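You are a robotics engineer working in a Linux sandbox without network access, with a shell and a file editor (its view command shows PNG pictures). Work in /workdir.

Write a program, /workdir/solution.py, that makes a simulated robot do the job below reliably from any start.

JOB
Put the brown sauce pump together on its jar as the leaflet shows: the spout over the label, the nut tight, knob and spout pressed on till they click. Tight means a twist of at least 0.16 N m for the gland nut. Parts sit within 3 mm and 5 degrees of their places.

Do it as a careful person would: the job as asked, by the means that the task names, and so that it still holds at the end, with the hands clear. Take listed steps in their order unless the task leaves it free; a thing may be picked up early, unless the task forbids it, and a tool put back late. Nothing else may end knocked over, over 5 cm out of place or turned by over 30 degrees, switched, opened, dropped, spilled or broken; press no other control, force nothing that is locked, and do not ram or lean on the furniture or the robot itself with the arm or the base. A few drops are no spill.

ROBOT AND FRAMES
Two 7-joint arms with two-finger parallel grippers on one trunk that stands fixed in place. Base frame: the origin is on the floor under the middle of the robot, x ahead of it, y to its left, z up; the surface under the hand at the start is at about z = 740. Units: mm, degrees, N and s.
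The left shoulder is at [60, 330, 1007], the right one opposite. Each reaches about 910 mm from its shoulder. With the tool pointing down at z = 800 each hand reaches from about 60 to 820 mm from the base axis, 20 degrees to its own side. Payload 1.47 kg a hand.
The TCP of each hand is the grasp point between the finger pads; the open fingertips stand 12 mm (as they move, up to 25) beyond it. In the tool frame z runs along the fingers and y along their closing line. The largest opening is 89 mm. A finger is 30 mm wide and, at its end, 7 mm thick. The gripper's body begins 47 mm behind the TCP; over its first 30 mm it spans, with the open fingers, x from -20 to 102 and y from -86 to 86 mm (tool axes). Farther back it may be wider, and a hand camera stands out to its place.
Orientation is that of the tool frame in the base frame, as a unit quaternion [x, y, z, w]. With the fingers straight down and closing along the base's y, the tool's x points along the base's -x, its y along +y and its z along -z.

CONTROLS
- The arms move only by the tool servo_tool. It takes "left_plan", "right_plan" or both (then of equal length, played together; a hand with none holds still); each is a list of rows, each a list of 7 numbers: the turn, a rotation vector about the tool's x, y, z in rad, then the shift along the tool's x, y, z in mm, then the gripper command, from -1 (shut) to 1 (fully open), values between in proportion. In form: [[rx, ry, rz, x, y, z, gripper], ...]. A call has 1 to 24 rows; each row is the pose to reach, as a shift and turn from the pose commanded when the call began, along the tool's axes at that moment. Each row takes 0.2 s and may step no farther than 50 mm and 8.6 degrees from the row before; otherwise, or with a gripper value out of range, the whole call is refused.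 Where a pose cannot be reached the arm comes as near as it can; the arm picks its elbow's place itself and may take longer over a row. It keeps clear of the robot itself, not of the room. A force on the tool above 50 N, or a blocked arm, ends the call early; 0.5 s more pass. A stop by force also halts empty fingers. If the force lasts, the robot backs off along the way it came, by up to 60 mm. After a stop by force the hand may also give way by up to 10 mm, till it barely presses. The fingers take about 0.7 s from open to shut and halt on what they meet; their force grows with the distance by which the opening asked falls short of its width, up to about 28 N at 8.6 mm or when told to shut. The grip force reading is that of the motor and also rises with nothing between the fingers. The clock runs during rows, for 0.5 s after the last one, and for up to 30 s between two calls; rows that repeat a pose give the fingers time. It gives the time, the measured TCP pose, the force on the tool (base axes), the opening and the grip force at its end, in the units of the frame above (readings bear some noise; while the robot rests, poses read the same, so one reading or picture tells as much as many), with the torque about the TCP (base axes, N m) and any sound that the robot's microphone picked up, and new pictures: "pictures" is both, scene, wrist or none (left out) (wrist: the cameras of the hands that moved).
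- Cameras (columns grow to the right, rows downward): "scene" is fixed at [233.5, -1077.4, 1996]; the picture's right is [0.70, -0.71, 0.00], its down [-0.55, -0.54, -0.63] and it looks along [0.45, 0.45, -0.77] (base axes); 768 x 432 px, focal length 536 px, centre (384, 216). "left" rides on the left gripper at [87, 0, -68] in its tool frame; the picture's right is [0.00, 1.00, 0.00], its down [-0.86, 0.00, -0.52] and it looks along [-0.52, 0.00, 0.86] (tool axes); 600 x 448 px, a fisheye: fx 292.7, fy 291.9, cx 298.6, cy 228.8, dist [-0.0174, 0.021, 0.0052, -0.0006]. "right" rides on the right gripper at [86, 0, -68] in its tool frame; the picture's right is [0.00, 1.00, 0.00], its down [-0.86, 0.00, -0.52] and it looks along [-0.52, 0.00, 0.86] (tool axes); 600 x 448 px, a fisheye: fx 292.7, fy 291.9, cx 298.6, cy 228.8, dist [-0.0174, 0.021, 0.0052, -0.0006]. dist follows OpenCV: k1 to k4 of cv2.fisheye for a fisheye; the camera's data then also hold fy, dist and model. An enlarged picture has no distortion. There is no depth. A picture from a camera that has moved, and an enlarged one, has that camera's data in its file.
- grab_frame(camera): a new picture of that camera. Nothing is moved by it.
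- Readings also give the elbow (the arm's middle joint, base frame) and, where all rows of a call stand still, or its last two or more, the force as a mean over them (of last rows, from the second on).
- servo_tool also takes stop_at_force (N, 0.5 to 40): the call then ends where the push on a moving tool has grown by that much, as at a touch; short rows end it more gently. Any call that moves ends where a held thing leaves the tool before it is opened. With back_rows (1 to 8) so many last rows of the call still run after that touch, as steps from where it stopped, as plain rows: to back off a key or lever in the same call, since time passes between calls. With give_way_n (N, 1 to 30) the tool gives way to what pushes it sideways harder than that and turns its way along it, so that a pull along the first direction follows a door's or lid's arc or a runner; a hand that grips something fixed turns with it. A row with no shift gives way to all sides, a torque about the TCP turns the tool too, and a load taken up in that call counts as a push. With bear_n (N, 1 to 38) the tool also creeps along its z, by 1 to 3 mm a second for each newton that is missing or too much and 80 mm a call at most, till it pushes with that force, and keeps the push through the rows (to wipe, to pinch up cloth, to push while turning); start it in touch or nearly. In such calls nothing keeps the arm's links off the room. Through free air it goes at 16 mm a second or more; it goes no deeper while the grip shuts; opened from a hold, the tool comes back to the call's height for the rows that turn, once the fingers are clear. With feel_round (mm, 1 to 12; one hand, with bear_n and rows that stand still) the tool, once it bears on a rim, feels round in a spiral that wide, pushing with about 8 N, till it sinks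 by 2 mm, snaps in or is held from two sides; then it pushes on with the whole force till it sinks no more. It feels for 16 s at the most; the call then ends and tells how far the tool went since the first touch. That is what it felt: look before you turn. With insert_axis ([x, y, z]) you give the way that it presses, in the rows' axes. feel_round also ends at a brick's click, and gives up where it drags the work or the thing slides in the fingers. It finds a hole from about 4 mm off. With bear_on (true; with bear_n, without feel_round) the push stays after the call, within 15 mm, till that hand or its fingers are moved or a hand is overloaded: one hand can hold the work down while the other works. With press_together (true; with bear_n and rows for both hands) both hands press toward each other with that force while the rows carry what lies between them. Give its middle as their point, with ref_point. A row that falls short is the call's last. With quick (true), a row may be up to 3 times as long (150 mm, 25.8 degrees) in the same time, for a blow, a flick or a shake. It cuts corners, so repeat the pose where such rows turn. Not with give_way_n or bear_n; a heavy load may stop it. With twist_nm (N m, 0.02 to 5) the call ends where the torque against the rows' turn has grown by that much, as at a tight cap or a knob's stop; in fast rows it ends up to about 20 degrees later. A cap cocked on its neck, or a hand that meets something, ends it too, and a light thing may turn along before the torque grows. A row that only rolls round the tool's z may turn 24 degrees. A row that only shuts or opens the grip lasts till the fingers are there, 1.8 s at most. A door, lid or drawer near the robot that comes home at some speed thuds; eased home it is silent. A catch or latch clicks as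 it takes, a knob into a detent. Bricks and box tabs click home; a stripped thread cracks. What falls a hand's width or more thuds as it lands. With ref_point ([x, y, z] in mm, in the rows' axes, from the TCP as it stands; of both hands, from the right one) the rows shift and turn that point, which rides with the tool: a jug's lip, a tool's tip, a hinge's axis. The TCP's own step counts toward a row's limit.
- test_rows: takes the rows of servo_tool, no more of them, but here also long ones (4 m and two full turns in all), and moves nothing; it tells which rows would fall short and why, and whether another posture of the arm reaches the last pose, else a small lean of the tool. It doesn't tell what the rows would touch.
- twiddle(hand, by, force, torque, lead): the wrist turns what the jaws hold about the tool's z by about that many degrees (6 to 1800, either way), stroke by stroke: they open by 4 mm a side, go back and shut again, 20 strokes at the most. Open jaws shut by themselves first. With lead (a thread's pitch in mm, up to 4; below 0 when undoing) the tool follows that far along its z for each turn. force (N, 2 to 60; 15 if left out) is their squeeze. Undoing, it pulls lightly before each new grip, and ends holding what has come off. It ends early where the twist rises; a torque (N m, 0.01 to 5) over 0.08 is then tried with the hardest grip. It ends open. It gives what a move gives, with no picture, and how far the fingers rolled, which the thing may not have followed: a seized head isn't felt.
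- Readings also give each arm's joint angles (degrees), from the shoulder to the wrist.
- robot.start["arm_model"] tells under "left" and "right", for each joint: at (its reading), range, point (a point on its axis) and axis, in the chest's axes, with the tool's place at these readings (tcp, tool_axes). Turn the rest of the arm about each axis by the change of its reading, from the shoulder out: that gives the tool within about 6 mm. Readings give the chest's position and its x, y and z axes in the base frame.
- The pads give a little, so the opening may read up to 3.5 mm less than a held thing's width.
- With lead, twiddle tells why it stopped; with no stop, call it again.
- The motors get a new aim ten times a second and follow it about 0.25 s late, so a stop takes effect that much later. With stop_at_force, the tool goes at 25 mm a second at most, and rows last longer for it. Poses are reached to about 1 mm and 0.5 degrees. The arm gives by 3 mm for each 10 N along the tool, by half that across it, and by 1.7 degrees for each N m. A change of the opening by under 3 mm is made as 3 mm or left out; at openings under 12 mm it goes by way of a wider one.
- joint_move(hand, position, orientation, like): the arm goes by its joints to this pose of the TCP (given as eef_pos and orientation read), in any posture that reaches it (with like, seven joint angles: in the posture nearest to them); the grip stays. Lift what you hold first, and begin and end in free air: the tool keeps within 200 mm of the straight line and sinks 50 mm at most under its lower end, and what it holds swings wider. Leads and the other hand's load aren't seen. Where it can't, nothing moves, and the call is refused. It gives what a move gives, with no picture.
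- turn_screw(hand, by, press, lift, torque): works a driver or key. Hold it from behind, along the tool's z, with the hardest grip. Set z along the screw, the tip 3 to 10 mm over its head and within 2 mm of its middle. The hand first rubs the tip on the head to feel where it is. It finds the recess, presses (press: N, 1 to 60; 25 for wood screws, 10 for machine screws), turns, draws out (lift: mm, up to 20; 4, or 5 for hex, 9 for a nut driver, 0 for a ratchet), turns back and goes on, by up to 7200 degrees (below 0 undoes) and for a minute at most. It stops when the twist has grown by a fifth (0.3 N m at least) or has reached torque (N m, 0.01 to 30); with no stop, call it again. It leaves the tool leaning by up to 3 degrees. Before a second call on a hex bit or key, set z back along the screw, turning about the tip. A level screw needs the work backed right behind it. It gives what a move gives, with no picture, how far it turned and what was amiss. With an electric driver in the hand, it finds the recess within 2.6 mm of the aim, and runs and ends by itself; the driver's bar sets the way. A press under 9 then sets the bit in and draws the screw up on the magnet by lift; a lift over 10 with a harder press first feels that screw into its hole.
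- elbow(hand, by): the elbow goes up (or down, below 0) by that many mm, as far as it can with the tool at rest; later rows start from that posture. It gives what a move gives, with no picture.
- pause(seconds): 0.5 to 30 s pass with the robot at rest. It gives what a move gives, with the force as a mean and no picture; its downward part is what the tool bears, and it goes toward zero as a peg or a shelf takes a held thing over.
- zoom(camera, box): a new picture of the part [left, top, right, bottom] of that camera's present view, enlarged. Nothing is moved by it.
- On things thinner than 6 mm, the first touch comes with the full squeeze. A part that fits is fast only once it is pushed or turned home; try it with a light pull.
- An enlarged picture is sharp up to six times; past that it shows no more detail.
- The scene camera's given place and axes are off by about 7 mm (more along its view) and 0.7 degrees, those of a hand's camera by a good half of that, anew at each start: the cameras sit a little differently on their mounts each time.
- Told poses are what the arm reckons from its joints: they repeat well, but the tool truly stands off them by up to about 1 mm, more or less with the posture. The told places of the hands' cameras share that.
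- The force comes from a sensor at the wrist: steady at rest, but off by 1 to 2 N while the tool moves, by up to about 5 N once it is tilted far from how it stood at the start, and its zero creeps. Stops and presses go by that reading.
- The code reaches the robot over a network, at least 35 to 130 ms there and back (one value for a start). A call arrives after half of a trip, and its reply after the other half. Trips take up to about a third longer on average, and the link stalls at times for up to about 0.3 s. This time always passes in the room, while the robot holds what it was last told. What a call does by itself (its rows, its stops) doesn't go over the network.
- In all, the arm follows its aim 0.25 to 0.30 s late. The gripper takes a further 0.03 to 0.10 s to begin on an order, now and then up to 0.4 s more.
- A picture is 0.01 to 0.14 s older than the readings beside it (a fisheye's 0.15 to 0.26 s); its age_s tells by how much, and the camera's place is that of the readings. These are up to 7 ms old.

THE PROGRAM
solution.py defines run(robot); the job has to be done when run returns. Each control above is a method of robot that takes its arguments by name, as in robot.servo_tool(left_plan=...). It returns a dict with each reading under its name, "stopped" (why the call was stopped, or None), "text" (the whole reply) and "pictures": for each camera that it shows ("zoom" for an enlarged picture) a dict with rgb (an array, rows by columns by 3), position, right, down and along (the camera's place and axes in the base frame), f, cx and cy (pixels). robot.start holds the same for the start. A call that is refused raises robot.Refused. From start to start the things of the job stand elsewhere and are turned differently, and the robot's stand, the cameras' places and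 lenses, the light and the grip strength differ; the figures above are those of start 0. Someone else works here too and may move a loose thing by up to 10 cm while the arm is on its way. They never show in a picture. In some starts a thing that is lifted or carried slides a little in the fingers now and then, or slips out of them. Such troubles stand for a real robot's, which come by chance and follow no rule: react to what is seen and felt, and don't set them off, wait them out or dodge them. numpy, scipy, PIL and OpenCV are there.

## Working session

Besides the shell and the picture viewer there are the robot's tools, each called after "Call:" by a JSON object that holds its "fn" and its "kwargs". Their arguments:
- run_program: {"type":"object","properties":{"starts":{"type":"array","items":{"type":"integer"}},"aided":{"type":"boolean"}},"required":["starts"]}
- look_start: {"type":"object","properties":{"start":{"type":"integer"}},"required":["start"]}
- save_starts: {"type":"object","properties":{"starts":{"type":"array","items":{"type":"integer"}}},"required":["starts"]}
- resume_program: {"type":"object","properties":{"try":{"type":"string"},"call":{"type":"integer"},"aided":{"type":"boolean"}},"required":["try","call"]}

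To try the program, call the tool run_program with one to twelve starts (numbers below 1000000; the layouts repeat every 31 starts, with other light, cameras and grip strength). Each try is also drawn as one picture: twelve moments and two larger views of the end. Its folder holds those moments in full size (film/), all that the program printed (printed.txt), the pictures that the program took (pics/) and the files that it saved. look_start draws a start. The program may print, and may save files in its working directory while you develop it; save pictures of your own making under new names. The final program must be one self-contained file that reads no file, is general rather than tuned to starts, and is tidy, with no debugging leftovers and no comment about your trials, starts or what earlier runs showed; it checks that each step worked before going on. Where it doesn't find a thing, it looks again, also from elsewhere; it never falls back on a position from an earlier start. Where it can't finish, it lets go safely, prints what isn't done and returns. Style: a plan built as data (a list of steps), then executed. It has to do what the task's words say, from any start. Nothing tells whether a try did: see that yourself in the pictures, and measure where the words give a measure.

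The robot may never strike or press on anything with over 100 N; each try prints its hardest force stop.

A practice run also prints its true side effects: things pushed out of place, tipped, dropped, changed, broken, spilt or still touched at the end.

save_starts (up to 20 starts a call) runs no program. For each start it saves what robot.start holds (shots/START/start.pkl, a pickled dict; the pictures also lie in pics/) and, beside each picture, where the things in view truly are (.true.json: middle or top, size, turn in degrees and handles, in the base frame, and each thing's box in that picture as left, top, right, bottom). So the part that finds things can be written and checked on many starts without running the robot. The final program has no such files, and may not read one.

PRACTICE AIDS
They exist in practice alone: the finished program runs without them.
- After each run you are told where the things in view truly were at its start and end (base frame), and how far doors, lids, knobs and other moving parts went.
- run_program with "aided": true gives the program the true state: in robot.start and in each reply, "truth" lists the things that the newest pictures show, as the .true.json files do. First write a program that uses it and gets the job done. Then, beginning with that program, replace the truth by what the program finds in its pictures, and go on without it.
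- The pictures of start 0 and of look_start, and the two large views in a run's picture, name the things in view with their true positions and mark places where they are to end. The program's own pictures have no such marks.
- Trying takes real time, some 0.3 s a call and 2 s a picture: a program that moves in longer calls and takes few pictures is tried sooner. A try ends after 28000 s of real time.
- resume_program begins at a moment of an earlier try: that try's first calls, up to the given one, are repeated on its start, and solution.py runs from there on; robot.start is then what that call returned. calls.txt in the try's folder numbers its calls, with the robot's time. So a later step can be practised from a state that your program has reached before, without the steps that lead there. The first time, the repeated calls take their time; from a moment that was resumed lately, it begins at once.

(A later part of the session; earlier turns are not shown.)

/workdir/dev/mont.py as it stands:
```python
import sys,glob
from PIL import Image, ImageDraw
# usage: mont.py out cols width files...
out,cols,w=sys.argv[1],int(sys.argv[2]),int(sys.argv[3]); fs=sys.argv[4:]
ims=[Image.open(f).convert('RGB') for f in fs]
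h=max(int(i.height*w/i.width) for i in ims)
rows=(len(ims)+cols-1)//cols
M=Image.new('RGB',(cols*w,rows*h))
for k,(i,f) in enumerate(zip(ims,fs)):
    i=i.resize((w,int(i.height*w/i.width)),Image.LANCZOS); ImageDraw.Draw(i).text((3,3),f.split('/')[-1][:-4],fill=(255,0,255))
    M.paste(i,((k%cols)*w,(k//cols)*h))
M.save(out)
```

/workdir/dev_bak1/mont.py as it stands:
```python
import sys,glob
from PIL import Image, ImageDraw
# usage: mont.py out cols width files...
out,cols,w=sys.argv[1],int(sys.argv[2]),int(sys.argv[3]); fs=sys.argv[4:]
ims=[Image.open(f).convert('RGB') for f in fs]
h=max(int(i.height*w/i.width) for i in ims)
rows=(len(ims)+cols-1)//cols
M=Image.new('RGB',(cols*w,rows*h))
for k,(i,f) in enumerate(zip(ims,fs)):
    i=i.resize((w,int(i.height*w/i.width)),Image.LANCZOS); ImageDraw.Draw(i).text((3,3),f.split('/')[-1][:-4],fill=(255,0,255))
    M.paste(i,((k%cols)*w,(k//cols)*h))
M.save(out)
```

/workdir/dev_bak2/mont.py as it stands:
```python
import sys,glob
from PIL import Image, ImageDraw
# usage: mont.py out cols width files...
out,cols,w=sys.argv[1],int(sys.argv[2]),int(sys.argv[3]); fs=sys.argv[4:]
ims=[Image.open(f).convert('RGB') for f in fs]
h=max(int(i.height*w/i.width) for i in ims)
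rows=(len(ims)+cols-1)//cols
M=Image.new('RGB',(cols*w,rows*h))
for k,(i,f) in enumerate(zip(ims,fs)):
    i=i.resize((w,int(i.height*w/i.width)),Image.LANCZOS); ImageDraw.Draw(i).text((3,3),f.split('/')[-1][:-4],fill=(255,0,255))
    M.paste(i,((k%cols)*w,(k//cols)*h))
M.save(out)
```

```bash
cd /workdir; sed -n 380,701p dev/d_job.py
```

```text
        room = self.room(outline, part, PEG_BOARD, DRYING_BOARD, LID)
        sunk = max((self.floor(outline) + 1 - outline[:, 2]).max(), 0)
        return (3 * min(hand.reach_left(tool.shifted(35 * UP)), 12) + 2 * min(room, 10) - 8 * sunk
                - 3 * max(abs(hand.winding(tool)) - 145, 0) + np.random.uniform(0, 3 * self.setbacks))

    def best_grip(self, hand, part):
        """The tool's pose for taking a standing part by its top, leaning only as far as the reach asks for."""
        pose, options = self.poses[part], []
        tips = pose(part.tips)
        for turned, along in product([0] if part is SPOUT else range(0, 281, 20), (0, -9, 9)):
            yaw = -90 if part is SPOUT else hand.easy_yaw(tips) + turned * hand.side - pose.yaw
            for lean in sorted(range(-27, 28, 3), key=abs):
                tool = pose * leaning(part.tips, yaw, lean) * Pose([along, 0, -fingertip(part.width)])
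                tool = tool.shifted(UP * 15 * abs(np.sin(np.radians(lean))))
                options.append((self.ease(hand, part, tool) - 0.3 * abs(lean) - 0.03 * turned - 2 * abs(along), tool))
                if hand.reach_left(tool.shifted(35 * UP)) > 12:
                    break
        return max(options, key=lambda option: option[0])[1]

    def righting_lean(self, hand, part, tool, hold):
        """The lean that stands a held part up, or else lays it from its head on its side, or else leaves it as it is."""
        present = np.degrees(np.arctan2(tool.R[2, 0], -tool.R[2, 2]))
        wanted = np.degrees(np.arctan2(hold.R[0, 2], -hold.R[2, 2]))
        if part is SPOUT and hand.side * hold.R[2, 0] < 0:  # upright, it would face the wrong way for this arm
            return present
        if hand.LEANS[0] <= wanted <= hand.LEANS[1]:
            return wanted
        return hand.LEANS[1] if abs(wrap(wanted - present)) > 135 else present

    def side_grip(self, part):
        """The hand and pose for taking a fallen part, so that leaning the hand stands it up or comes nearest to that."""
        pose, options = self.poses[part], []
        toward_top = np.degrees(np.arctan2(-pose.R[1, 2], -pose.R[0, 2]))
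        turns = range(0, 360, 30) if pose.tilt > 165 else (0, 180)
        for hand, turned, lean, along in product((self.left, self.right), turns, range(-28, 29, 7), (-7, 0, 6, 11)):
            tool = leaning(pose([0, 0, part.waist]), toward_top + turned, lean) * Pose([-along, 0, 10 - fingertip(part.width)])
            fingers = tool(hand.outline(part.width))
            short = np.clip((self.floor(fingers) + 1.5 - fingers[:, 2]).max() / np.cos(np.radians(lean)), 0, 8)
            tool = tool * Pose([0, 0, -short])
            hold = tool.inverse() * pose
            tilt = (leaning([0, 0, 0], 0, self.righting_lean(hand, part, tool, hold)) * hold).tilt
            merit = -0.4 * tilt - 6 * max(short - 5, 0) - 0.4 * abs(along) - 0.1 * abs(lean) + 0.02 * hand.side * pose.p[1]
            options.append((merit + self.ease(hand, part, tool), hand, tool))
        return max(options, key=lambda option: option[0])[1:]

    def close_on(self, hand, thing, grip, height):
        """Comes down on a thing from this height and shuts the fingers on it."""
        self.hover(hand, grip.shifted(UP * height))
        if not hand.move(hand.within_reach(grip.shifted(UP * height)), grip.shifted(2 * UP), step=5, stop_at_force=5):
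            raise Setback(f"the fingers met something above the {thing.name}")
        hand.settle(grip)
        opening = hand.opening
        hand.open_to(0)
        if not thing.width - 4 < hand.width < thing.width + 4:
            hand.open_to(opening)
            raise Setback(f"the fingers missed the {thing.name}")
        hand.part, hand.hold = thing, hand.pose.inverse() * self.poses[thing]

    def pick(self, part):
        """Takes a part, first standing it up if it has fallen over. Gives the hand, or None if it is in its seat."""
        for _ in range(6):
            pose = self.locate(part)
            if part.mismatch(pose, self.seat(part)) < 2.5:
                return None
            self.astray[part] = pose(part.middle)  # until it is in its seat
            if pose.tilt < FALLEN:
                hand = self.hand_for(pose.p)
                hand.opening = part.opening
                self.close_on(hand, part, self.best_grip(hand, part), part.height - part.tips[2] + 17)
                hand.shift(pose.R @ UP * 30, step=8)
                return hand
            hand, grip = self.side_grip(part)
            self.take_turn(hand).opening = part.opening
            self.close_on(hand, part, grip, 45)
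            if part is SPOUT and self.righting_lean(hand, part, grip, hand.hold) > 45:  # it can't stand on the table
                return hand
            self.set_down(hand)
        raise Setback(f"the {part.name} does not stay on its feet")

    def let_go(self, hand, way):
        """Opens the fingers and draws them back."""
        part = hand.part
        self.poses[part], hand.part = hand.pose * hand.hold, None
        hand.open_to(part.opening)
        hand.move(hand.within_reach(hand.aim * Pose([0, 0, -way])), step=15)

    def set_down(self, hand):
        """Puts the held part on a free spot of the table, standing if the hold allows it."""
        part = hand.part
        tool = leaning([0, 0, 0], 90 * hand.side, self.righting_lean(hand, part, hand.aim, hand.hold))
        points = tool(np.vstack([hand.outline(part.opening), hand.hold(part.points)]))
        spots = [np.array([x, y * hand.side, TABLE + hand.hang(tool)]) for x in range(340, 461, 20) for y in range(130, 421, 20)]
        spot = max(spots, key=lambda p: min(self.room(points + p, part), p[0] - self.depth[0] - 30, 70) - 0.05 * abs(p[1]))
        above = tool.shifted(spot + 50 * UP)
        self.travel(hand, Pose([*spot[:2], self.skyline(hand, above)], turn([0, 0, tool.yaw - hand.aim.yaw]) @ hand.aim.R))
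        self.travel(hand, above)
        hand.move(tool.shifted(spot + 12 * UP))
        hand.move(tool.shifted(spot - 12 * UP), step=1.2, stop_at_force=2.5)
        self.astray[part] = (hand.pose * hand.hold)(part.middle)
        self.let_go(hand, 50)

    # ---- putting a part in

    @property
    def base(self):
        """What the work is measured from: the jar, or the lid once that is on."""
        return self.built[:2][-1]

    def seat(self, part):
        host, seat = SEATS[part]
        return self.poses[host] * seat

    def tool_for(self, hand, foot):
        """The tool's pose that holds the part upright with its foot at a point, turned as the jar is."""
        if hand.part.period:
            return upright(foot, self.poses[self.base].yaw) * hand.hold.inverse()
        return upright(foot, hand.easy_yaw(foot) - hand.hold.inverse().yaw) * hand.hold.inverse()

    def see_held(self, hand):
        """Measures how the part sits in the fingers. It is taken to have slid only where the picture says so."""
        part = hand.part
        if part.soft:
            return
        view = hand.look((hand.pose * hand.hold)(part.middle), part.size + 10)
        view.tool = Pose()
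        spin = 1.0 if part.period else 0.0
        lean = 1.0 if part.height > 50 or part.period else 0.0
        pivot = hand.hold.inverse()([0, 0, 15])
        fit = fit_edges(part.shapes, hand.hold, [view], [1, 0.3, 0.03, 0.02, lean, spin], 1.6, pivot=pivot)
        if fit.support < part.support + 0.2:
            for slide, swing in product((0, 4, 8), (0, -5, 5)):
                start = hand.hold.turned_about(pivot, [0, swing, 0]).shifted(-slide * hand.pose.R[2])
                other = fit_edges(part.shapes, start, [view], [2, 0.3, 2, 3 * spin + 0.02, 3, 3 * spin], 3.0, pivot=pivot)
                fit = other if other.support > fit.support + 0.05 else fit
        if fit.support < 0.8 * part.support:
            raise Setback(f"the {part.name} does not sit in the fingers as it was taken")
        hand.hold = fit.pose

    def see_host(self, hand, host, point):
        """Measures where the opening of a built part stands."""
        view = hand.look(self.poses[host](point), 32)
        slack = [0.3, 0.3, 0, 2, 2, 0] if host is PLUNGER else [1, 1, 0, 0, 0, 0]
        fit = fit_edges(host.shapes, self.poses[host], [view], slack, 4.0 if host is PLUNGER else 1.6, self.screens(host, hand))
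        self.poses[host] = fit.pose

    def take_aim(self, hand, fitting):
        """Holds the part above its opening, and looks at both."""
        host, point = fitting.gates[0]
        for _ in range(3):
            foot = self.poses[host](point) + np.multiply(fitting.sighting, [1, hand.side, 1])
            self.travel(hand, self.tool_for(hand, foot))
            self.see_held(hand)
            last = self.poses[self.base]
            self.note(self.base, self.recognise(hand, self.base, last) or self.find(hand, self.base))
            if apart(last.p, self.poses[self.base].p) < 8:
                break
        for host, point in fitting.gates:
            if host is not JAR:
                self.see_host(hand, host, point)

    def enter(self, hand, mouth, depth):
        """Feels the held part past a rim, touch by touch. Gives the step from the mouth at which it went in."""
        for offset in PROBES + np.random.uniform(-0.3, 0.3, 3) * [1, 1, 0] * min(self.setbacks, 1):
            probe = turn([0, 0, hand.aim.yaw]) @ offset * (2 if hand.part is LID else 1)
            tool = self.tool_for(hand, mouth + probe)
            hand.settle(tool.shifted(2.5 * UP), 0.25)
            hand.move(tool.shifted(-depth * UP), step=1.2, stop_at_force=3)
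            if tool.p[2] - hand.pose.p[2] > min(ENTERED, depth - 1):
                return probe
            hand.move(tool.shifted(2.5 * UP))
        raise Setback(f"the {hand.part.name} does not go in")

    def press_home(self, hand, limit):
        """Pushes straight down till a click is heard or the push reaches the limit."""
        hand.rest()
        idle = hand.force[2]
        for _ in range(12):
            hand.shift(-2 * UP, step=1.5)
            if hand.heard("snap", "click"):
                return True
            if hand.force[2] - idle > limit:
                break
        return False

    def confirm(self, hand, part, seat):
        """Looks whether a part sits in its place, and measures it there."""
        for turned in (0, 40):
            yaw = hand.easy_yaw(seat.p) + turned * hand.side
            self.hover(hand, pointing_down(seat([0, 0, part.height + 70]), yaw) * Pose([-20, 0, 0]))
            view = hand.look(seat([0, 0, part.height]), part.radius + 25)
            slack = [1, 1, 0.05, part.wobble, part.wobble, 2 if part.period else 0]
            fit = fit_edges(part.shapes, seat, [view], slack, 4.0 if part is PLUNGER else 2.2, self.screens(part, hand))
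            if fit.support > 0.9 * part.support and apart(fit.pose.p, seat.p) < 2.8:
                return self.note(part, fit.pose)
        raise Setback(f"the {part.name} does not sit in its place")

    def insert(self, hand, fitting):
        """Takes the held part past its rims and down to its seat, and lets it go."""
        part = fitting.part
        self.take_aim(hand, fitting)
        seat = self.seat(part)
        end = seat.p[2] + fitting.drop
        for number, (host, point) in enumerate(fitting.gates):
            mouth = self.poses[host](point)
            if not number:
                hand.move(self.tool_for(hand, mouth + 25 * UP))
            if not hand.move(self.tool_for(hand, mouth + 7 * UP), step=4, stop_at_force=4):
                raise Setback(f"the {part.name} has met something on its way")
            foot = mouth + self.enter(hand, mouth, min(mouth[2] - end, 7.0))
        hand.move(self.tool_for(hand, [*foot[:2], end - (0 if fitting.drop else 1.5)]), step=3, stop_at_force=4)
        home = self.press_home(hand, 22) if fitting.click else True
        self.let_go(hand, 40)
        self.astray[part] = seat(part.middle)
        if not home:
            raise Setback(f"the {part.name} has not clicked")
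        if part in (BALL, SPRING):
            self.note(part, seat)
        else:
            self.confirm(hand, part, seat)

    def fit(self, fitting):
        hand = self.left if self.left.part else self.right if self.right.part else self.pick(fitting.part)
        if hand:
            self.insert(hand, fitting)
        self.built.append(fitting.part)

    def tighten(self):
        """Runs the nut down its thread and then pulls it up, pressing on it so that the jar stands still."""
        hand = self.take_turn(self.right)
        hand.opening = NUT.opening
        seat = self.find(hand, LID) * TIGHT_NUT
        self.close_on(hand, NUT, hand.above(seat.p, self.poses[NUT].p[2] + NUT.tips[2] + fingertip(NUT.width)), 60)
        hand.part, hand.opening = None, NUT.opening + 5
        for _ in range(3):
            if hand.read(self.robot.twiddle(hand=hand.name, by=1800, lead=2, torque=0.12), 1.0)["stopped"]:
                break
        tight = False
        for _ in range(4):
            hand.move(hand.above(hand.aim.p, hand.aim.p[2]))
            hand.open_to(0)
            stroke = hand.play([hand.aim * Pose(R=turn([0, 0, 2.5 * k])) for k in range(1, 25)], bear_n=12, twist_nm=TWIST)
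            tight = "torque" in (stroke["stopped"] or "") and hand.width > NUT.width - 4
            hand.open_to(NUT.opening)
            if tight:
                break
        hand.shift(70 * UP)
        if not tight:
            raise Setback("the nut does not get tight")
        self.confirm(hand, NUT, self.find(hand, LID) * TIGHT_NUT)

    def stand_clear(self):
        for hand in (self.left, self.right):
            self.park(hand)

    def recover(self, start_afresh):
        """Makes ready for another attempt. A part that is still held is kept, or put down to be taken anew."""
        for hand in (self.left, self.right):
            hand.rest(1.5)
            if hand.part is JAR:
                self.let_go(hand, 40)
            if hand.part and not hand.emptied and start_afresh:
                with suppress(Setback, self.robot.Refused):
                    self.set_down(hand)
            if hand.emptied:
                self.astray[hand.part], hand.part = (hand.pose * hand.hold)(hand.part.middle), None


TWIST = 0.3  # N m
TIGHT_NUT = Pose([0, 22, 20])  # in the lid's frame
MOUNT_SLACK = np.array([4, 4, 4, 0.5, 0.5, 0.5])

# Where each part belongs, in the frame of its host.
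SEATS = {
    LID: (JAR, Pose([0, 0, 87])),
    SEAL: (LID, Pose([0, 22, 20.3])),
    BARREL: (LID, Pose([0, 22, -69.3])),
    BALL: (BARREL, Pose([0, 0, 4])),
    SPRING: (BARREL, Pose([0, 0, 6.3])),
    PLUNGER: (BARREL, Pose([0, 0, 66.3])),
    GUIDE: (BARREL, Pose([0, 0, 107.8])),
    NUT: (LID, Pose([0, 22, 26])),
    KNOB: (PLUNGER, Pose([0, 0, 87])),
    SPOUT: (LID, Pose([0, -40, 13.4])),
}

PLAN = [
    ("look over the table", Job.survey),
    ("true the left camera", Job.true_camera, BARREL),
    ("true the right camera", Job.true_camera, GUIDE),
    ("stand the jar ready", Job.bring_jar),
    ("lay the lid on the jar", Job.fit, Fitting(LID, ((JAR, (0, 0, 95)),), sighting=(0, 110, 45))),
    ("put the seal in the neck", Job.fit, Fitting(SEAL, ((LID, (0, 22, 28)),), drop=2.2)),
    ("hang the barrel in the seal", Job.fit, Fitting(BARREL, ((SEAL, (0, 0, 10.5)),))),
    ("drop the ball in the barrel", Job.fit, Fitting(BALL, ((BARREL, (0, 0, 115)),), drop=108.5)),
    ("put the spring in the barrel", Job.fit, Fitting(SPRING, ((BARREL, (0, 0, 115)),), drop=71)),
    ("stand the plunger on the spring", Job.fit, Fitting(PLUNGER, ((BARREL, (0, 0, 115)),))),
    ("slide the guide down the rod", Job.fit, Fitting(GUIDE, ((PLUNGER, (0, 0, 99)), (BARREL, (0, 0, 115))))),
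    ("set the nut on the neck", Job.fit, Fitting(NUT, ((PLUNGER, (0, 0, 63)),), sighting=(0, 0, 115))),
    ("tighten the nut", Job.tighten),
    ("press the knob on", Job.fit, Fitting(KNOB, ((PLUNGER, (0, 0, 99)),), click=True, sighting=(0, 0, 55))),
    ("press the spout in", Job.fit, Fitting(SPOUT, ((LID, (0, -40, 23.8)),), click=True, sighting=(-30, 0, 70))),
    ("take the hands away", Job.stand_clear),
]


def run(robot):
    job = Job(robot)
    for number, (title, action, *arguments) in enumerate(PLAN):
        for job.setbacks in range(ATTEMPTS):
            try:
                action(job, *arguments)
                break
            except (Setback, robot.Refused) as setback:
                print(f"{title}: {setback}")
                with suppress(Setback, robot.Refused):
                    job.recover(start_afresh=job.setbacks % 2 == 1)
        else:
            with suppress(Setback, robot.Refused):
                job.stand_clear()
            print("Not done: " + "; ".join(step[0] for step in PLAN[number:]))
            return
    print("The pump is put together.")
```

```bash
cd /workdir; cat dev/z_dev.py dev/e19.py dev/mk.py dev/sm.py dev/ed.py
```

```text
# ================= dev layer
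import pickle, sys, time as _time, traceback
np.set_printoptions(suppress=True,precision=1,linewidth=200)
LOG=open('log.txt','w',buffering=1); ST=dict(n=0,t=0,T={},T0={},calls=0,step='',robot=None)
def log(*a): print(f"[{ST['t']:.0f} #{ST['calls']}]",*a,file=LOG)
KEY={'jar':'jar','lid':'lid','seal':'seal','barrel':'barrel','ball':'ball','spring':'spring','plunger':'plunger','rod guide':'guide','gland nut':'nut','knob':'knob','spout':'spout','peg board':'peg','drying board':'drying'}
def key(n): w=n.split(); return w[-2] if w[-1]=='board' else w[-1]
def tdesc(t): return f"{t['centre'][:2]} z{t['foot_top_z']} yaw {t['yaw']} tilt {t['tilt']}"
class Spy:
    def __init__(s,r): s.r=r; s.start=r.start; s.Refused=r.Refused; s.take(r.start)
    def take(s,rep):
        ST['t']=rep.get('time',ST['t'])
        if 'truth' in rep: ST['T']={key(t['name']):t for t in rep['truth']}
    def __getattr__(s,name):
        def f(**k):
            rep=getattr(s.r,name)(**k); ST['calls']+=1; s.take(rep)
            ex=[l[:200] for l in rep['text'].split('\n') if l.strip() and not l.startswith(('left_','right_','time','chest','picture','stopped in row')) and 'joints allow' not in l and name not in('zoom','grab_frame','pause')]
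            opts={a:b for a,b in k.items() if 'plan' not in a and a not in('camera','box','seconds','like','orientation')}
            h='left' if 'left_plan' in k or k.get('hand')=='left' else 'right'
            if ex or (rep.get('stopped') and 'stop_at_force' not in opts) or (opts and 'stop_at_force' not in opts): log('     .',name,opts,'p',rep[h+'_eef_pos'],'F',rep[h+'_force'],'Tz',rep[h+'_wrist_torque'][2],'w',rep[h+'_grip_width'],'|',(rep.get('stopped') or '')[:110],ex)
            elif rep.get('stopped'): log('     . touch',rep[h+'_eef_pos'],'F',rep[h+'_force'],'' if 'as much as was asked' in rep['stopped'] else rep['stopped'])
            return rep
        return f
ALL=[JAR,LID,SEAL,BARREL,BALL,SPRING,PLUNGER,GUIDE,NUT,KNOB,SPOUT,PEG_BOARD,DRYING_BOARD]
_fit=fit_edges
def fit_edges(shapes,start,views,slack,reach=2.0,screens=(),**k):
    f=_fit(shapes,start,views,slack,reach,screens,**k); th=[t for t in ALL if t.shapes is shapes]; n=KEY[th[0].name] if th else '?'
    v=views[0]; held=not v.tool.p.any(); caller=sys._getframe(1).f_code.co_name
    if caller.startswith('<'): caller=sys._getframe(2).f_code.co_name
    if not hasattr(v,'num'):
        ST['n']+=1; v.num=ST['n']; v.best=-1
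        if KEEP: pickle.dump(([(w.lens,vars(w.tool),vars(w.mount),w.width) for w in views],n,vars(start),[([KEY[t.name] for t in ALL if t.shapes is sh][0],vars(p)) for sh,p in screens],ST['T']),open(f'v{v.num:03d}_{n}_{caller}.pkl','wb'))
    if f.support>v.best:
        v.best=f.support; cv2.imwrite(f'v{v.num:03d}_{n}_{caller}.jpg',overlay(v,[(shapes,f.pose)],600,screens)[:,:,::-1])
    d=f.pose.p-start.p; rv=Rotation.from_matrix(f.pose.R@start.R.T).as_rotvec(degrees=True); t=ST['T'].get(n)
    log(f'   v{v.num} {caller} {n} sup {f.support:.2f} n {f.count} p',f.pose.p,'yaw %.1f'%f.pose.yaw,'d',d,rv,'TRUE '+tdesc(t) if t else '')
    return f
_sweep=sweep
def sweep(thing,view,rest,radius,*a,**k):
    if len(rest)>40 and radius==20 or sys._getframe(1).f_code.co_name=='examine': return _sweep(thing,view,rest,radius,*a,**k)
    t=_time.process_time(); r=_sweep(thing,view,rest,radius,*a,**k)
    if radius>30 or not r or r[0][0]<0.25:
        tt=ST['T'].get(KEY[thing.name]); log('   sweep',thing.name,radius,'%.1fs'%(_time.process_time()-t),[('%.2f'%s,p.p.round().tolist(),round(p.yaw)) for s,p in r],'TRUE '+tdesc(tt) if tt else '')
    return r
def spy(cls,name,after=None):
    f=getattr(cls,name)
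    def g(s,*a,**k):
        r=f(s,*a,**k); log('  ',name,after(s,r,*a) if after else r); return r
    setattr(cls,name,g)
spy(Job,'enter',lambda s,r,h,m,d:f'probe {r} mouth {m} foot {(h.pose*h.hold).p} F {h.force}')
spy(Job,'close_on',lambda s,r,h,t,g,*a:f'{h.name} {t.name} w {h.width} yaw {h.yaw_of(g):.0f} lean {180-g.tilt:.0f} reach {h.reach_left(g):.0f} err {h.pose.p-g.p} F {h.force} J {np.round(h.reply[h.name+"_joint angles"])}')
spy(Hand,'open_to',lambda s,r,w:f'{w:.0f} -> w {s.width} sq {s.squeeze} p {s.pose.p} F {s.force}')
spy(Job,'shows_label'); spy(Job,'press_home',lambda s,r,h,*a:f'{r} F {h.force} foot {(h.pose*h.hold).p if h.part else h.pose.p}')
spy(Job,'slide_jar',lambda s,r,route,spins:f'{[p.p for p in route]} {spins}')
_lg=Job.let_go
def _let_go(s,h,*a): log('   let_go foot',(h.pose*h.hold).p,'F',h.force); return _lg(s,h,*a)
Job.let_go=_let_go
def world(robot,job):
    T={}
    for cam in ('scene',):
        robot.grab_frame(camera=cam); T.update(ST['T'])
    for n,t in T.items():
        o=ST['T0'].get(n)
        if o and (np.abs(np.array(o['centre'])-t['centre']).max()>2.5 or abs(o['tilt']-t['tilt'])>3): log('  WORLD',n,tdesc(o),'->',tdesc(t))
        ST['T0'][n]=t
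_run=run
def run(robot):
    aided='truth' in robot.start; robot=Spy(robot)
    for k,(title,action,*args) in enumerate(PLAN):
        def wrapped(job,*a,title=title,action=action):
            log('==',title)
            try: action(job,*a)
            except Setback as e: log('!! SETBACK',e); raise
            except Exception: log(traceback.format_exc()); raise
            finally:
                if aided: world(robot,job)
            if not (job.left.part or job.right.part):
                pickle.dump(dict(poses={t.name:vars(p) for t,p in job.poses.items()},built=[t.name for t in job.built],mounts=[vars(job.left.mount),vars(job.right.mount)],call=ST['calls']),open(f'state{[s[0] for s in PLAN0].index(title):02d}.pkl','wb'))
        PLAN[k]=(title,wrapped,*args)
    if RESUME:
        st=RESUME; by={t.name:t for t in ALL}; init=Job.__init__
        robot.start['pictures']={k:robot.r.grab_frame(camera=k)['pictures'][k] for k in('left','right')}
        def new(s,r):
            init(s,r); s.poses={by[n]:Pose(**p) for n,p in st['poses'].items()}; s.built=[by[n] for n in st['built']]; s.left.mount,s.right.mount=[Pose(**m) for m in st['mounts']]; s.left.doubt=s.right.doubt=np.zeros(6)
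        Job.__init__=new; del PLAN[:st['step']+1]
    if UPTO: del PLAN[[s[0] for s in PLAN].index(PLAN0[UPTO][0])+1:]
    _run(robot)
    log('END')
PLAN0=list(PLAN)
def pd(p): return f'{p.p} tilt {p.tilt:.0f} yaw {p.yaw:.0f}'
def tr(part): t=ST['T'].get(KEY[part.name]); return f"TRUE {t['centre']} tilt {t['tilt']}" if t else 'TRUE ?'
spy(Job,'leads',lambda s,r,v,part:f'{part.name} eye {v.eye.round()} '+' '.join(f'{m:.2f}{p.round()}' for m,p in r)+tr(part))
spy(Job,'side_grip',lambda s,r,part:f'{r[0].name} yaw {r[0].yaw_of(r[1]):.0f} hold {(r[1].inverse()*s.poses[part])([0,0,part.waist])} lean {np.degrees(np.arctan2(r[1].R[2,0],-r[1].R[2,2])):.0f} -> {s.righting_lean(r[0],part,r[1],r[1].inverse()*s.poses[part]):.0f}')
_ex=Job.examine
def _examine(s,part,point,expected):
    global fit_edges
    loud=fit_edges; fits=[]
    def quiet(sh,st,views,*a,**k):
        f=_fit(sh,st,views,*a,**k)
        if len(views)==4: fits.append((f,views))
        return f
    fit_edges=quiet; t=_time.process_time()
    try: r=_ex(s,part,point,expected)
    finally: fit_edges=loud
    ST['n']+=1
    if fits:
        f,views=[x for x in fits if x[0].pose is r][0] if r else max(fits,key=lambda x:x[0].support)
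        tile(f"v{ST['n']:03d}_{KEY[part.name]}_examine.jpg",[overlay(v,[(part.shapes,f.pose)],400) for v in(views[0],views[3])],2)
        pickle.dump(([(w.lens,vars(w.tool),vars(w.mount),w.width) for w in views],KEY[part.name],vars(Pose(point)),{t.name:vars(p) for t,p in s.poses.items()},[t.name for t in s.built],ST['T']),open(f"x{ST['n']:03d}_{KEY[part.name]}.pkl",'wb'))
    log(f"   examine v{ST['n']} {part.name} at {point.round()} ->",f"{'OK' if r else 'none'} {f.pose(part.middle)} tilt {f.pose.tilt:.0f} sup {f.support:.2f} n {f.count}" if fits else 'nothing',tr(part),'%.0fs'%(_time.process_time()-t))
    return r
Job.examine=_examine
_ld=Job.leads
def _leads(s,v,part):
    global sweep
    loud=sweep; sweep=_sweep
    try: r=_ld(s,v,part)
    finally: sweep=loud
    ST['n']+=1; im=v.rgb.copy()
    for m,p in r: cv2.circle(im,tuple(v.pixels(p).astype(int).tolist()),int(4+20*m),(255,0,255),1)
    cv2.imwrite(f"v{ST['n']:03d}_{KEY[part.name]}_leads.jpg",im[:,:,::-1]); return r
Job.leads=_leads
DROPS={}
_play=Hand.play
def play(s,poses,**o):
    if not DROPS:
        rng=np.random.default_rng(int(s.robot.start['pictures']['scene']['rgb'].sum())+SALT); DROPS['x']=0
        for t in ALL[1:11]:
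            d=rng.uniform(25,430); u=rng.uniform()
            if u<SHARE.get(KEY[t.name],SHARE.get('*',0)): DROPS[t.name]=d
        log('DROPS',DROPS)
    n=s.part.name if s.part else None
    if n in DROPS and not o:
        for i,(a,b) in enumerate(zip([s.aim]+poses,poses)):
            DROPS[n]-=np.linalg.norm(a.p-b.p)
            if DROPS[n]<0:
                del DROPS[n]; k=max(0,i-10)
                if k: _play(s,poses[:k])
                steps=[s.aim.inverse()*p for p in poses[k:i+3]]; g=2*(s.part.opening)/89-1
                rows=[[*Rotation.from_matrix(q.R).as_rotvec().tolist(),*q.p.tolist(),-1 if j+k<i else g] for j,q in enumerate(steps)]
                s.read(s.robot.servo_tool(**{s.name+'_plan':rows}),1.0); s.opening=s.part.opening; _play(s,[s.aim]); s.opening=0
                log('!! DROPPED',n,(s.pose*s.hold).p); return _play(s,[s.aim])
    return _play(s,poses,**o)
Hand.play=play
"""mk.py [final] [upto=N] [resume=runs/xxx/stateNN.pkl] [attempts=N] [keep=0]"""
import sys,pickle
a=dict(x.split('=') if '=' in x else (x,'1') for x in sys.argv[1:]); D='/workdir/dev/'
s=''.join(open(D+f).read() for f in('a_vision.py','b_hand.py','c_things.py','d_job.py'))
if 'final' not in a:
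    res=None
    if 'resume' in a:
        res=pickle.load(open(a['resume'],'rb')); res['step']=int(a['resume'][-6:-4]); print('resume at call',res['call'])
        conv=lambda v:{k:conv(x) for k,x in v.items()} if isinstance(v,dict) else [conv(x) for x in v] if isinstance(v,list) else v.tolist() if hasattr(v,'tolist') else v
        res=conv(res)
    s+=open(D+'dbg.py').read()+f"\nKEEP={a.get('keep',1)}; UPTO={a.get('upto',0)}; RESUME={res!r}\n"+(f"ATTEMPTS={a['attempts']}\n" if 'attempts' in a else '')+open(D+'z_dev.py').read()
    if 'tail' in a: s+='\n'+open(D+a['tail']).read()
open('/workdir/solution.py','w').write(s); compile(s,'solution.py','exec')
"""short summary of the logs of a run number"""
import sys,glob,re
for d in sorted(glob.glob(f'/workdir/runs/{sys.argv[1]}_start{sys.argv[2] if len(sys.argv)>2 else "*"}'),key=lambda d:int(d.split('start')[1])):
    print('#####',d.split('/')[-1]); step=''; touches=0; o=[]; seen=set()
    for l in (x for x in open(d+"/log.txt") if x[0]=="[" or "Error" in x and not print(x)):
        t,l=(l.rstrip().split("] ",1)+[""])[:2]; t+=']'; s=re.sub(r'\s+',' ',l.strip())
        if s.startswith('=='): step=s[3:]; touches=0
        elif s.startswith('. touch'):
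            touches+=1
            if len(s.split(']')[-1])>3: print(t,step,'|',s[:170])
        elif ' see_held ' in s:
            m=re.search(r'(v\d+) see_held (\w+) sup (\S+).*TRUE.*tilt (\d+)',s)
            if m and m[1] not in seen and (float(m[3])<0.7 or int(m[4])>2): print(t,step,'| held',m[1],m[3],'tilt',m[4])
            if m: seen.add(m[1])
        elif s.startswith('enter'): o+=[f"{step.split()[2] if step.split()[1]=='the' else step}:{touches}"]*(touches>0); touches=0
        elif s.startswith(('!!','Traceback','END')) or 'Error' in s: print(t,s[:170]) if 'slipped out' not in s else 0
        elif s.startswith(('examine','side_grip')): print(t,'  ',s[:170])
        elif s.startswith('WORLD'):
            n=s.split()[1]
            if n not in step and not(n=='jar' and 'jar' in step): print(t,step,'|',s[:150])
        elif s.startswith('. ') and not re.search(r"heard: (thud|snap)[a-z, ]*'\]|twiddle|torque grew|joint_move",s): print(t,step,'|',re.sub(r'servo_tool|Tz \S+','',s)[:200])
    print('   touches',' '.join(o))
def sub(f,*pairs):
    f='/workdir/dev/'+f; s=open(f).read()
    for a,b in zip(pairs[::2],pairs[1::2]):
        assert s.count(a)==1,(s.count(a),a); s=s.replace(a,b)
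    open(f,'w').write(s)
def between(f,a,b,new):
    f='/workdir/dev/'+f; s=open(f).read(); assert s.count(a)==1,(s.count(a),a)
    i=s.index(a); j=s.index(b,i); open(f,'w').write(s[:i]+new+s[j:])
```

```bash
cd /workdir; awk '/== put the seal/{f=1} /== hang the barrel/{f=0} f' runs/033_start2/log.txt | cut -c1-230 | head -90; ls runs/033_start2 | head -60
```

```text
[275 #175] == put the seal in the neck
[282 #179]    v21 recognise seal sup 1.00 n 194 p [ 520.7 -121.8  760. ] yaw -87.1 d [0.  0.1 0. ] [0. 0. 0.] TRUE [521.0, -121.0] z[760.0, 771.0] yaw -87.0 tilt 0
[294 #188]    open_to 0 -> w 0.0 sq 22.2 p [ 520.9 -120.7  794.2] F [-3.4  0.4  7.6]
[296 #189]    open_to 53 -> w 53.3 sq 0.1 p [ 520.9 -120.7  794.2] F [-0.1 -0.3 -0.3]
[296 #189] !! SETBACK the fingers missed the seal
[296 #190]   WORLD seal [521.0, -121.0] z[760.0, 771.0] yaw -87.0 tilt 0 -> [539.0, -142.0] z[760.0, 771.0] yaw -90.0 tilt 0
[296 #190]   WORLD spring [628.0, -241.0] z[760.0, 820.0] yaw -87.0 tilt 0 -> [630.0, -237.0] z[760.0, 820.0] yaw -88.0 tilt 0
[296 #190]   WORLD guide [525.0, -191.0] z[760.0, 776.0] yaw -87.0 tilt 0 -> [528.0, -185.0] z[760.0, 776.0] yaw -88.0 tilt 0
[296 #190]   WORLD nut [597.0, -137.0] z[760.0, 800.0] yaw -87.0 tilt 0 -> [601.0, -133.0] z[760.0, 800.0] yaw -88.0 tilt 0
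[296 #190]   WORLD knob [534.0, -259.0] z[760.0, 788.0] yaw -87.0 tilt 0 -> [536.0, -253.0] z[760.0, 788.0] yaw -88.0 tilt 0
[296 #190]   WORLD spout [685.0, -127.0] z[739.0, 829.0] yaw -87.0 tilt 9 -> [690.0, -124.0] z[739.0, 829.0] yaw -88.0 tilt 9
[296 #190]   WORLD peg [625.0, -186.0] z[740.0, 782.0] yaw -87.0 tilt 0 -> [628.0, -181.0] z[740.0, 782.0] yaw -88.0 tilt 0
[300 #192] == put the seal in the neck
[307 #196]    sweep drying board 120 0.5s [('0.57', [628.0, 353.0, 740.0], -92)] TRUE [629.0, 354.0] z[740.0, 768.0] yaw -91.0 tilt 0
[307 #196]    v22 see_board drying sup 0.99 n 317 p [627.4 352.6 740. ] yaw -91.7 d [-0.2 -0.1  0. ] [0.  0.  0.1] TRUE [629.0, 354.0] z[740.0, 768.0] yaw -91.0 tilt 0
[314 #200]    sweep peg board 120 0.5s [('0.53', [629.0, -182.0, 740.0], -87)] TRUE [628.0, -181.0] z[740.0, 782.0] yaw -88.0 tilt 0
[314 #200]    v23 see_board peg sup 1.00 n 319 p [ 627.8 -182.4  740. ] yaw -88.2 d [-1.4 -0.8  0. ] [ 0.   0.  -1.1] TRUE [628.0, -181.0] z[740.0, 782.0] yaw -88.0 tilt 0
[322 #204]    v24 recognise lid sup 0.77 n 484 p [394.3  35.1 827.5] yaw -89.9 d [ 0.3 -0.6  0.9] [0.  0.  0.5] TRUE [395.0, 36.0] z[827.0, 855.0] yaw -90.0 tilt 0
[322 #204]    v24 recognise lid sup 0.31 n 485 p [394.3  32.6 827.2] yaw -93.3 d [-1.2  1.4  0.7] [0.  0.  1.2] TRUE [395.0, 36.0] z[827.0, 855.0] yaw -90.0 tilt 0
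[336 #216]    examine v25 seal at [ 526. -116.  765.] -> none [ 537.3 -139.8  765.9] tilt 160 sup 0.41 n 1132 TRUE [539.0, -142.0, 765.0] tilt 0 3s
[346 #218]      . joint_move {'hand': 'right', 'position': [380.0, -340.0, 1050.0]} p [380.2, -340.6, 1050.1] F [0.2, 0.3, -0.1] Tz 0.0 w 88.9 |  []
[350 #221]    leads seal eye [ 439.  -93. 1118.] 0.31[ 538. -143.  765.] 0.29[ 538. -142.  765.] 0.22[ 538. -142.  765.]TRUE [539.0, -142.0, 765.0] tilt 0
[364 #233]    examine v27 seal at [ 538. -143.  765.] -> OK [ 537.8 -142.5  765.2] tilt 0 sup 0.95 n 777 TRUE [539.0, -142.0, 765.0] tilt 0 3s
[371 #235]      . touch [537.7, -141.8, 813.7] F [0.4, 0.1, 0.7] 
[371 #235] !! SETBACK the fingers met something above the seal
[375 #238] == put the seal in the neck
[382 #242]    sweep drying board 120 0.5s [('0.58', [627.0, 353.0, 740.0], -92)] TRUE [629.0, 354.0] z[740.0, 768.0] yaw -91.0 tilt 0
[382 #242]    v28 see_board drying sup 0.99 n 317 p [627.5 353.1 740. ] yaw -91.7 d [0.  0.5 0. ] [ 0.  0. -0.] TRUE [629.0, 354.0] z[740.0, 768.0] yaw -91.0 tilt 0
[389 #246]    sweep peg board 120 0.5s [('0.56', [628.0, -182.0, 740.0], -88)] TRUE [628.0, -181.0] z[740.0, 782.0] yaw -88.0 tilt 0
[389 #246]    v29 see_board peg sup 0.99 n 317 p [ 627.7 -182.1  740. ] yaw -88.1 d [-0.1  0.4  0. ] [0. 0. 0.] TRUE [628.0, -181.0] z[740.0, 782.0] yaw -88.0 tilt 0
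[394 #249]    v30 recognise lid sup 0.81 n 485 p [394.2  34.7 827.4] yaw -89.8 d [-0.1 -0.4 -0.1] [0.  0.  0.1] TRUE [395.0, 36.0] z[827.0, 855.0] yaw -90.0 tilt 0
[394 #249]    v30 recognise lid sup 0.30 n 483 p [394.1  37.6 826.5] yaw -85.6 d [ 1.2 -2.  -1. ] [ 0.   0.  -1.7] TRUE [395.0, 36.0] z[827.0, 855.0] yaw -90.0 tilt 0
[408 #261]    examine v31 seal at [ 538. -142.  765.] -> OK [ 537.8 -142.5  765.2] tilt 0 sup 0.94 n 776 TRUE [539.0, -142.0, 765.0] tilt 0 3s
[416 #263]      . touch [536.7, -141.7, 813.5] F [-0.1, -0.4, -0.2] 
[416 #263] !! SETBACK the fingers met something above the seal
[420 #266] == put the seal in the neck
[426 #270]    sweep drying board 120 0.5s [('0.57', [627.0, 353.0, 740.0], -92)] TRUE [629.0, 354.0] z[740.0, 768.0] yaw -91.0 tilt 0
[426 #270]    v32 see_board drying sup 0.99 n 317 p [627.9 353.3 740. ] yaw -91.7 d [0.5 0.2 0. ] [ 0.  0. -0.] TRUE [629.0, 354.0] z[740.0, 768.0] yaw -91.0 tilt 0
[433 #274]    sweep peg board 120 0.5s [('0.58', [628.0, -182.0, 740.0], -88)] TRUE [628.0, -181.0] z[740.0, 782.0] yaw -88.0 tilt 0
[433 #274]    v33 see_board peg sup 0.99 n 318 p [ 627.3 -182.2  740. ] yaw -88.1 d [-0.3 -0.1  0. ] [0. 0. 0.] TRUE [628.0, -181.0] z[740.0, 782.0] yaw -88.0 tilt 0
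[438 #277]    v34 recognise lid sup 0.80 n 483 p [393.8  34.3 827.5] yaw -89.9 d [-0.5 -0.4  0.1] [ 0.  0. -0.] TRUE [395.0, 36.0] z[827.0, 855.0] yaw -90.0 tilt 0
[438 #277]    v34 recognise lid sup 0.33 n 484 p [393.6  36.9 825.9] yaw -86.2 d [ 0.9 -2.3 -1.5] [ 0.   0.  -2.3] TRUE [395.0, 36.0] z[827.0, 855.0] yaw -90.0 tilt 0
[452 #289]    examine v35 seal at [ 538. -143.  765.] -> OK [ 537.9 -142.3  765.2] tilt 0 sup 0.98 n 780 TRUE [539.0, -142.0, 765.0] tilt 0 3s
[467 #294]    open_to 0 -> w 16.9 sq 27.7 p [ 537.9 -142.3  791.8] F [-0.5 -0.2  0.3]
[467 #294]    close_on right seal w 16.9 yaw -100 lean 0 reach 207 err [ 0.1 -0.   0.3] F [-0.5 -0.2  0.3] J [ 66.  33. -48. 116.  35.  46. -82.]
[477 #299]    v36 recognise lid sup 0.77 n 454 p [394.8  35.  827.6] yaw -90.0 d [-0.5 -0.9  0.1] [ 0.   0.  -0.1] TRUE [395.0, 36.0] z[827.0, 855.0] yaw -90.0 tilt 0
[477 #299]    v36 recognise lid sup 0.26 n 472 p [394.4  39.5 827.4] yaw -83.6 d [ 0.6 -0.8 -0.1] [ 0.   0.  -1.7] TRUE [395.0, 36.0] z[827.0, 855.0] yaw -90.0 tilt 0
[479 #301]    v37 see_host lid sup 0.90 n 215 p [394.6  35.  827.6] yaw -90.0 d [-0.2  0.1  0. ] [0. 0. 0.] TRUE [395.0, 36.0] z[827.0, 855.0] yaw -90.0 tilt 0
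[489 #311]    enter probe [-0.   0.2  0. ] mouth [416.6  35.  855.6] foot [416.5  35.  849.2] F [ 0.1 -0.1  0. ]
[490 #312]    let_go foot [417.2  35.1 850.3] F [ 0.   0.  -0.2]
[491 #313]    open_to 53 -> w 52.9 sq 0.0 p [417.1  35.1 882. ] F [-0.2  0.1 -0.4]
[494 #317]    v38 confirm seal sup 0.98 n 194 p [416.6  35.2 847.8] yaw -90.0 d [-0.   0.2 -0.1] [0. 0. 0.] TRUE [417.0, 36.0] z[847.0, 858.0] yaw -6.0 tilt 0
[494 #318]   WORLD seal [539.0, -142.0] z[760.0, 771.0] yaw -90.0 tilt 0 -> [417.0, 36.0] z[847.0, 858.0] yaw -6.0 tilt 0
calls.txt
film
film.png
log.txt
pics
printed.txt
solution.py
state00.pkl
state01.pkl
state02.pkl
state03.pkl
state04.pkl
state05.pkl
state06.pkl
v001_barrel_recognise.jpg
v002_barrel_true_camera.jpg
v003_guide_recognise.jpg
v004_guide_true_camera.jpg
v005_jar_recognise.jpg
v006_jar_recognise.jpg
v007_jar_recognise.jpg
v008_jar_recognise.jpg
v009_jar_recognise.jpg
v010_jar_recognise.jpg
v011_jar_recognise.jpg
v012_lid_recognise.jpg
v013_drying_see_board.jpg
v014_peg_see_board.jpg
v015_jar_recognise.jpg
v016_lid_leads.jpg
v017_lid_examine.jpg
v018_lid_see_held.jpg
v019_jar_recognise.jpg
v020_lid_confirm.jpg
v021_seal_recognise.jpg
v022_drying_see_board.jpg
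v023_peg_see_board.jpg
v024_lid_recognise.jpg
v025_seal_examine.jpg
v026_seal_leads.jpg
v027_seal_examine.jpg
v028_drying_see_board.jpg
v029_peg_see_board.jpg
v030_lid_recognise.jpg
v031_seal_examine.jpg
v032_drying_see_board.jpg
v033_peg_see_board.jpg
v034_lid_recognise.jpg
v035_seal_examine.jpg
v036_lid_recognise.jpg
v037_lid_see_host.jpg
v038_seal_confirm.jpg
v039_barrel_recognise.jpg
v040_barrel_see_held.jpg
v041_lid_recognise.jpg
v042_seal_see_host.jpg
v043_barrel_confirm.jpg
v044_ball_recognise.jpg
v045_drying_see_board.jpg
v046_peg_see_board.jpg
```

```bash
cd /workdir; sed -n '186,190p;234,237p;262,265p;290,294p' runs/033_start2/calls.txt | cut -c1-330; python3 dev/mont.py /tmp/m.jpg 2 700 runs/033_start2/v026_seal_leads.jpg runs/033_start2/v027_seal_examine.jpg
```

```text
186 292.2 s servo_tool
187 293.0 s servo_tool
188 294.4 s servo_tool
189 296.1 s servo_tool
190 296.1 s grab_frame
234 368.9 s servo_tool
235 371.3 s servo_tool
236 371.3 s grab_frame
237 373.4 s pause
262 413.2 s servo_tool
263 415.6 s servo_tool
264 415.6 s grab_frame
265 417.6 s pause
290 458.8 s servo_tool
291 462.2 s servo_tool
292 465.1 s servo_tool
293 465.9 s servo_tool
294 467.1 s servo_tool
```

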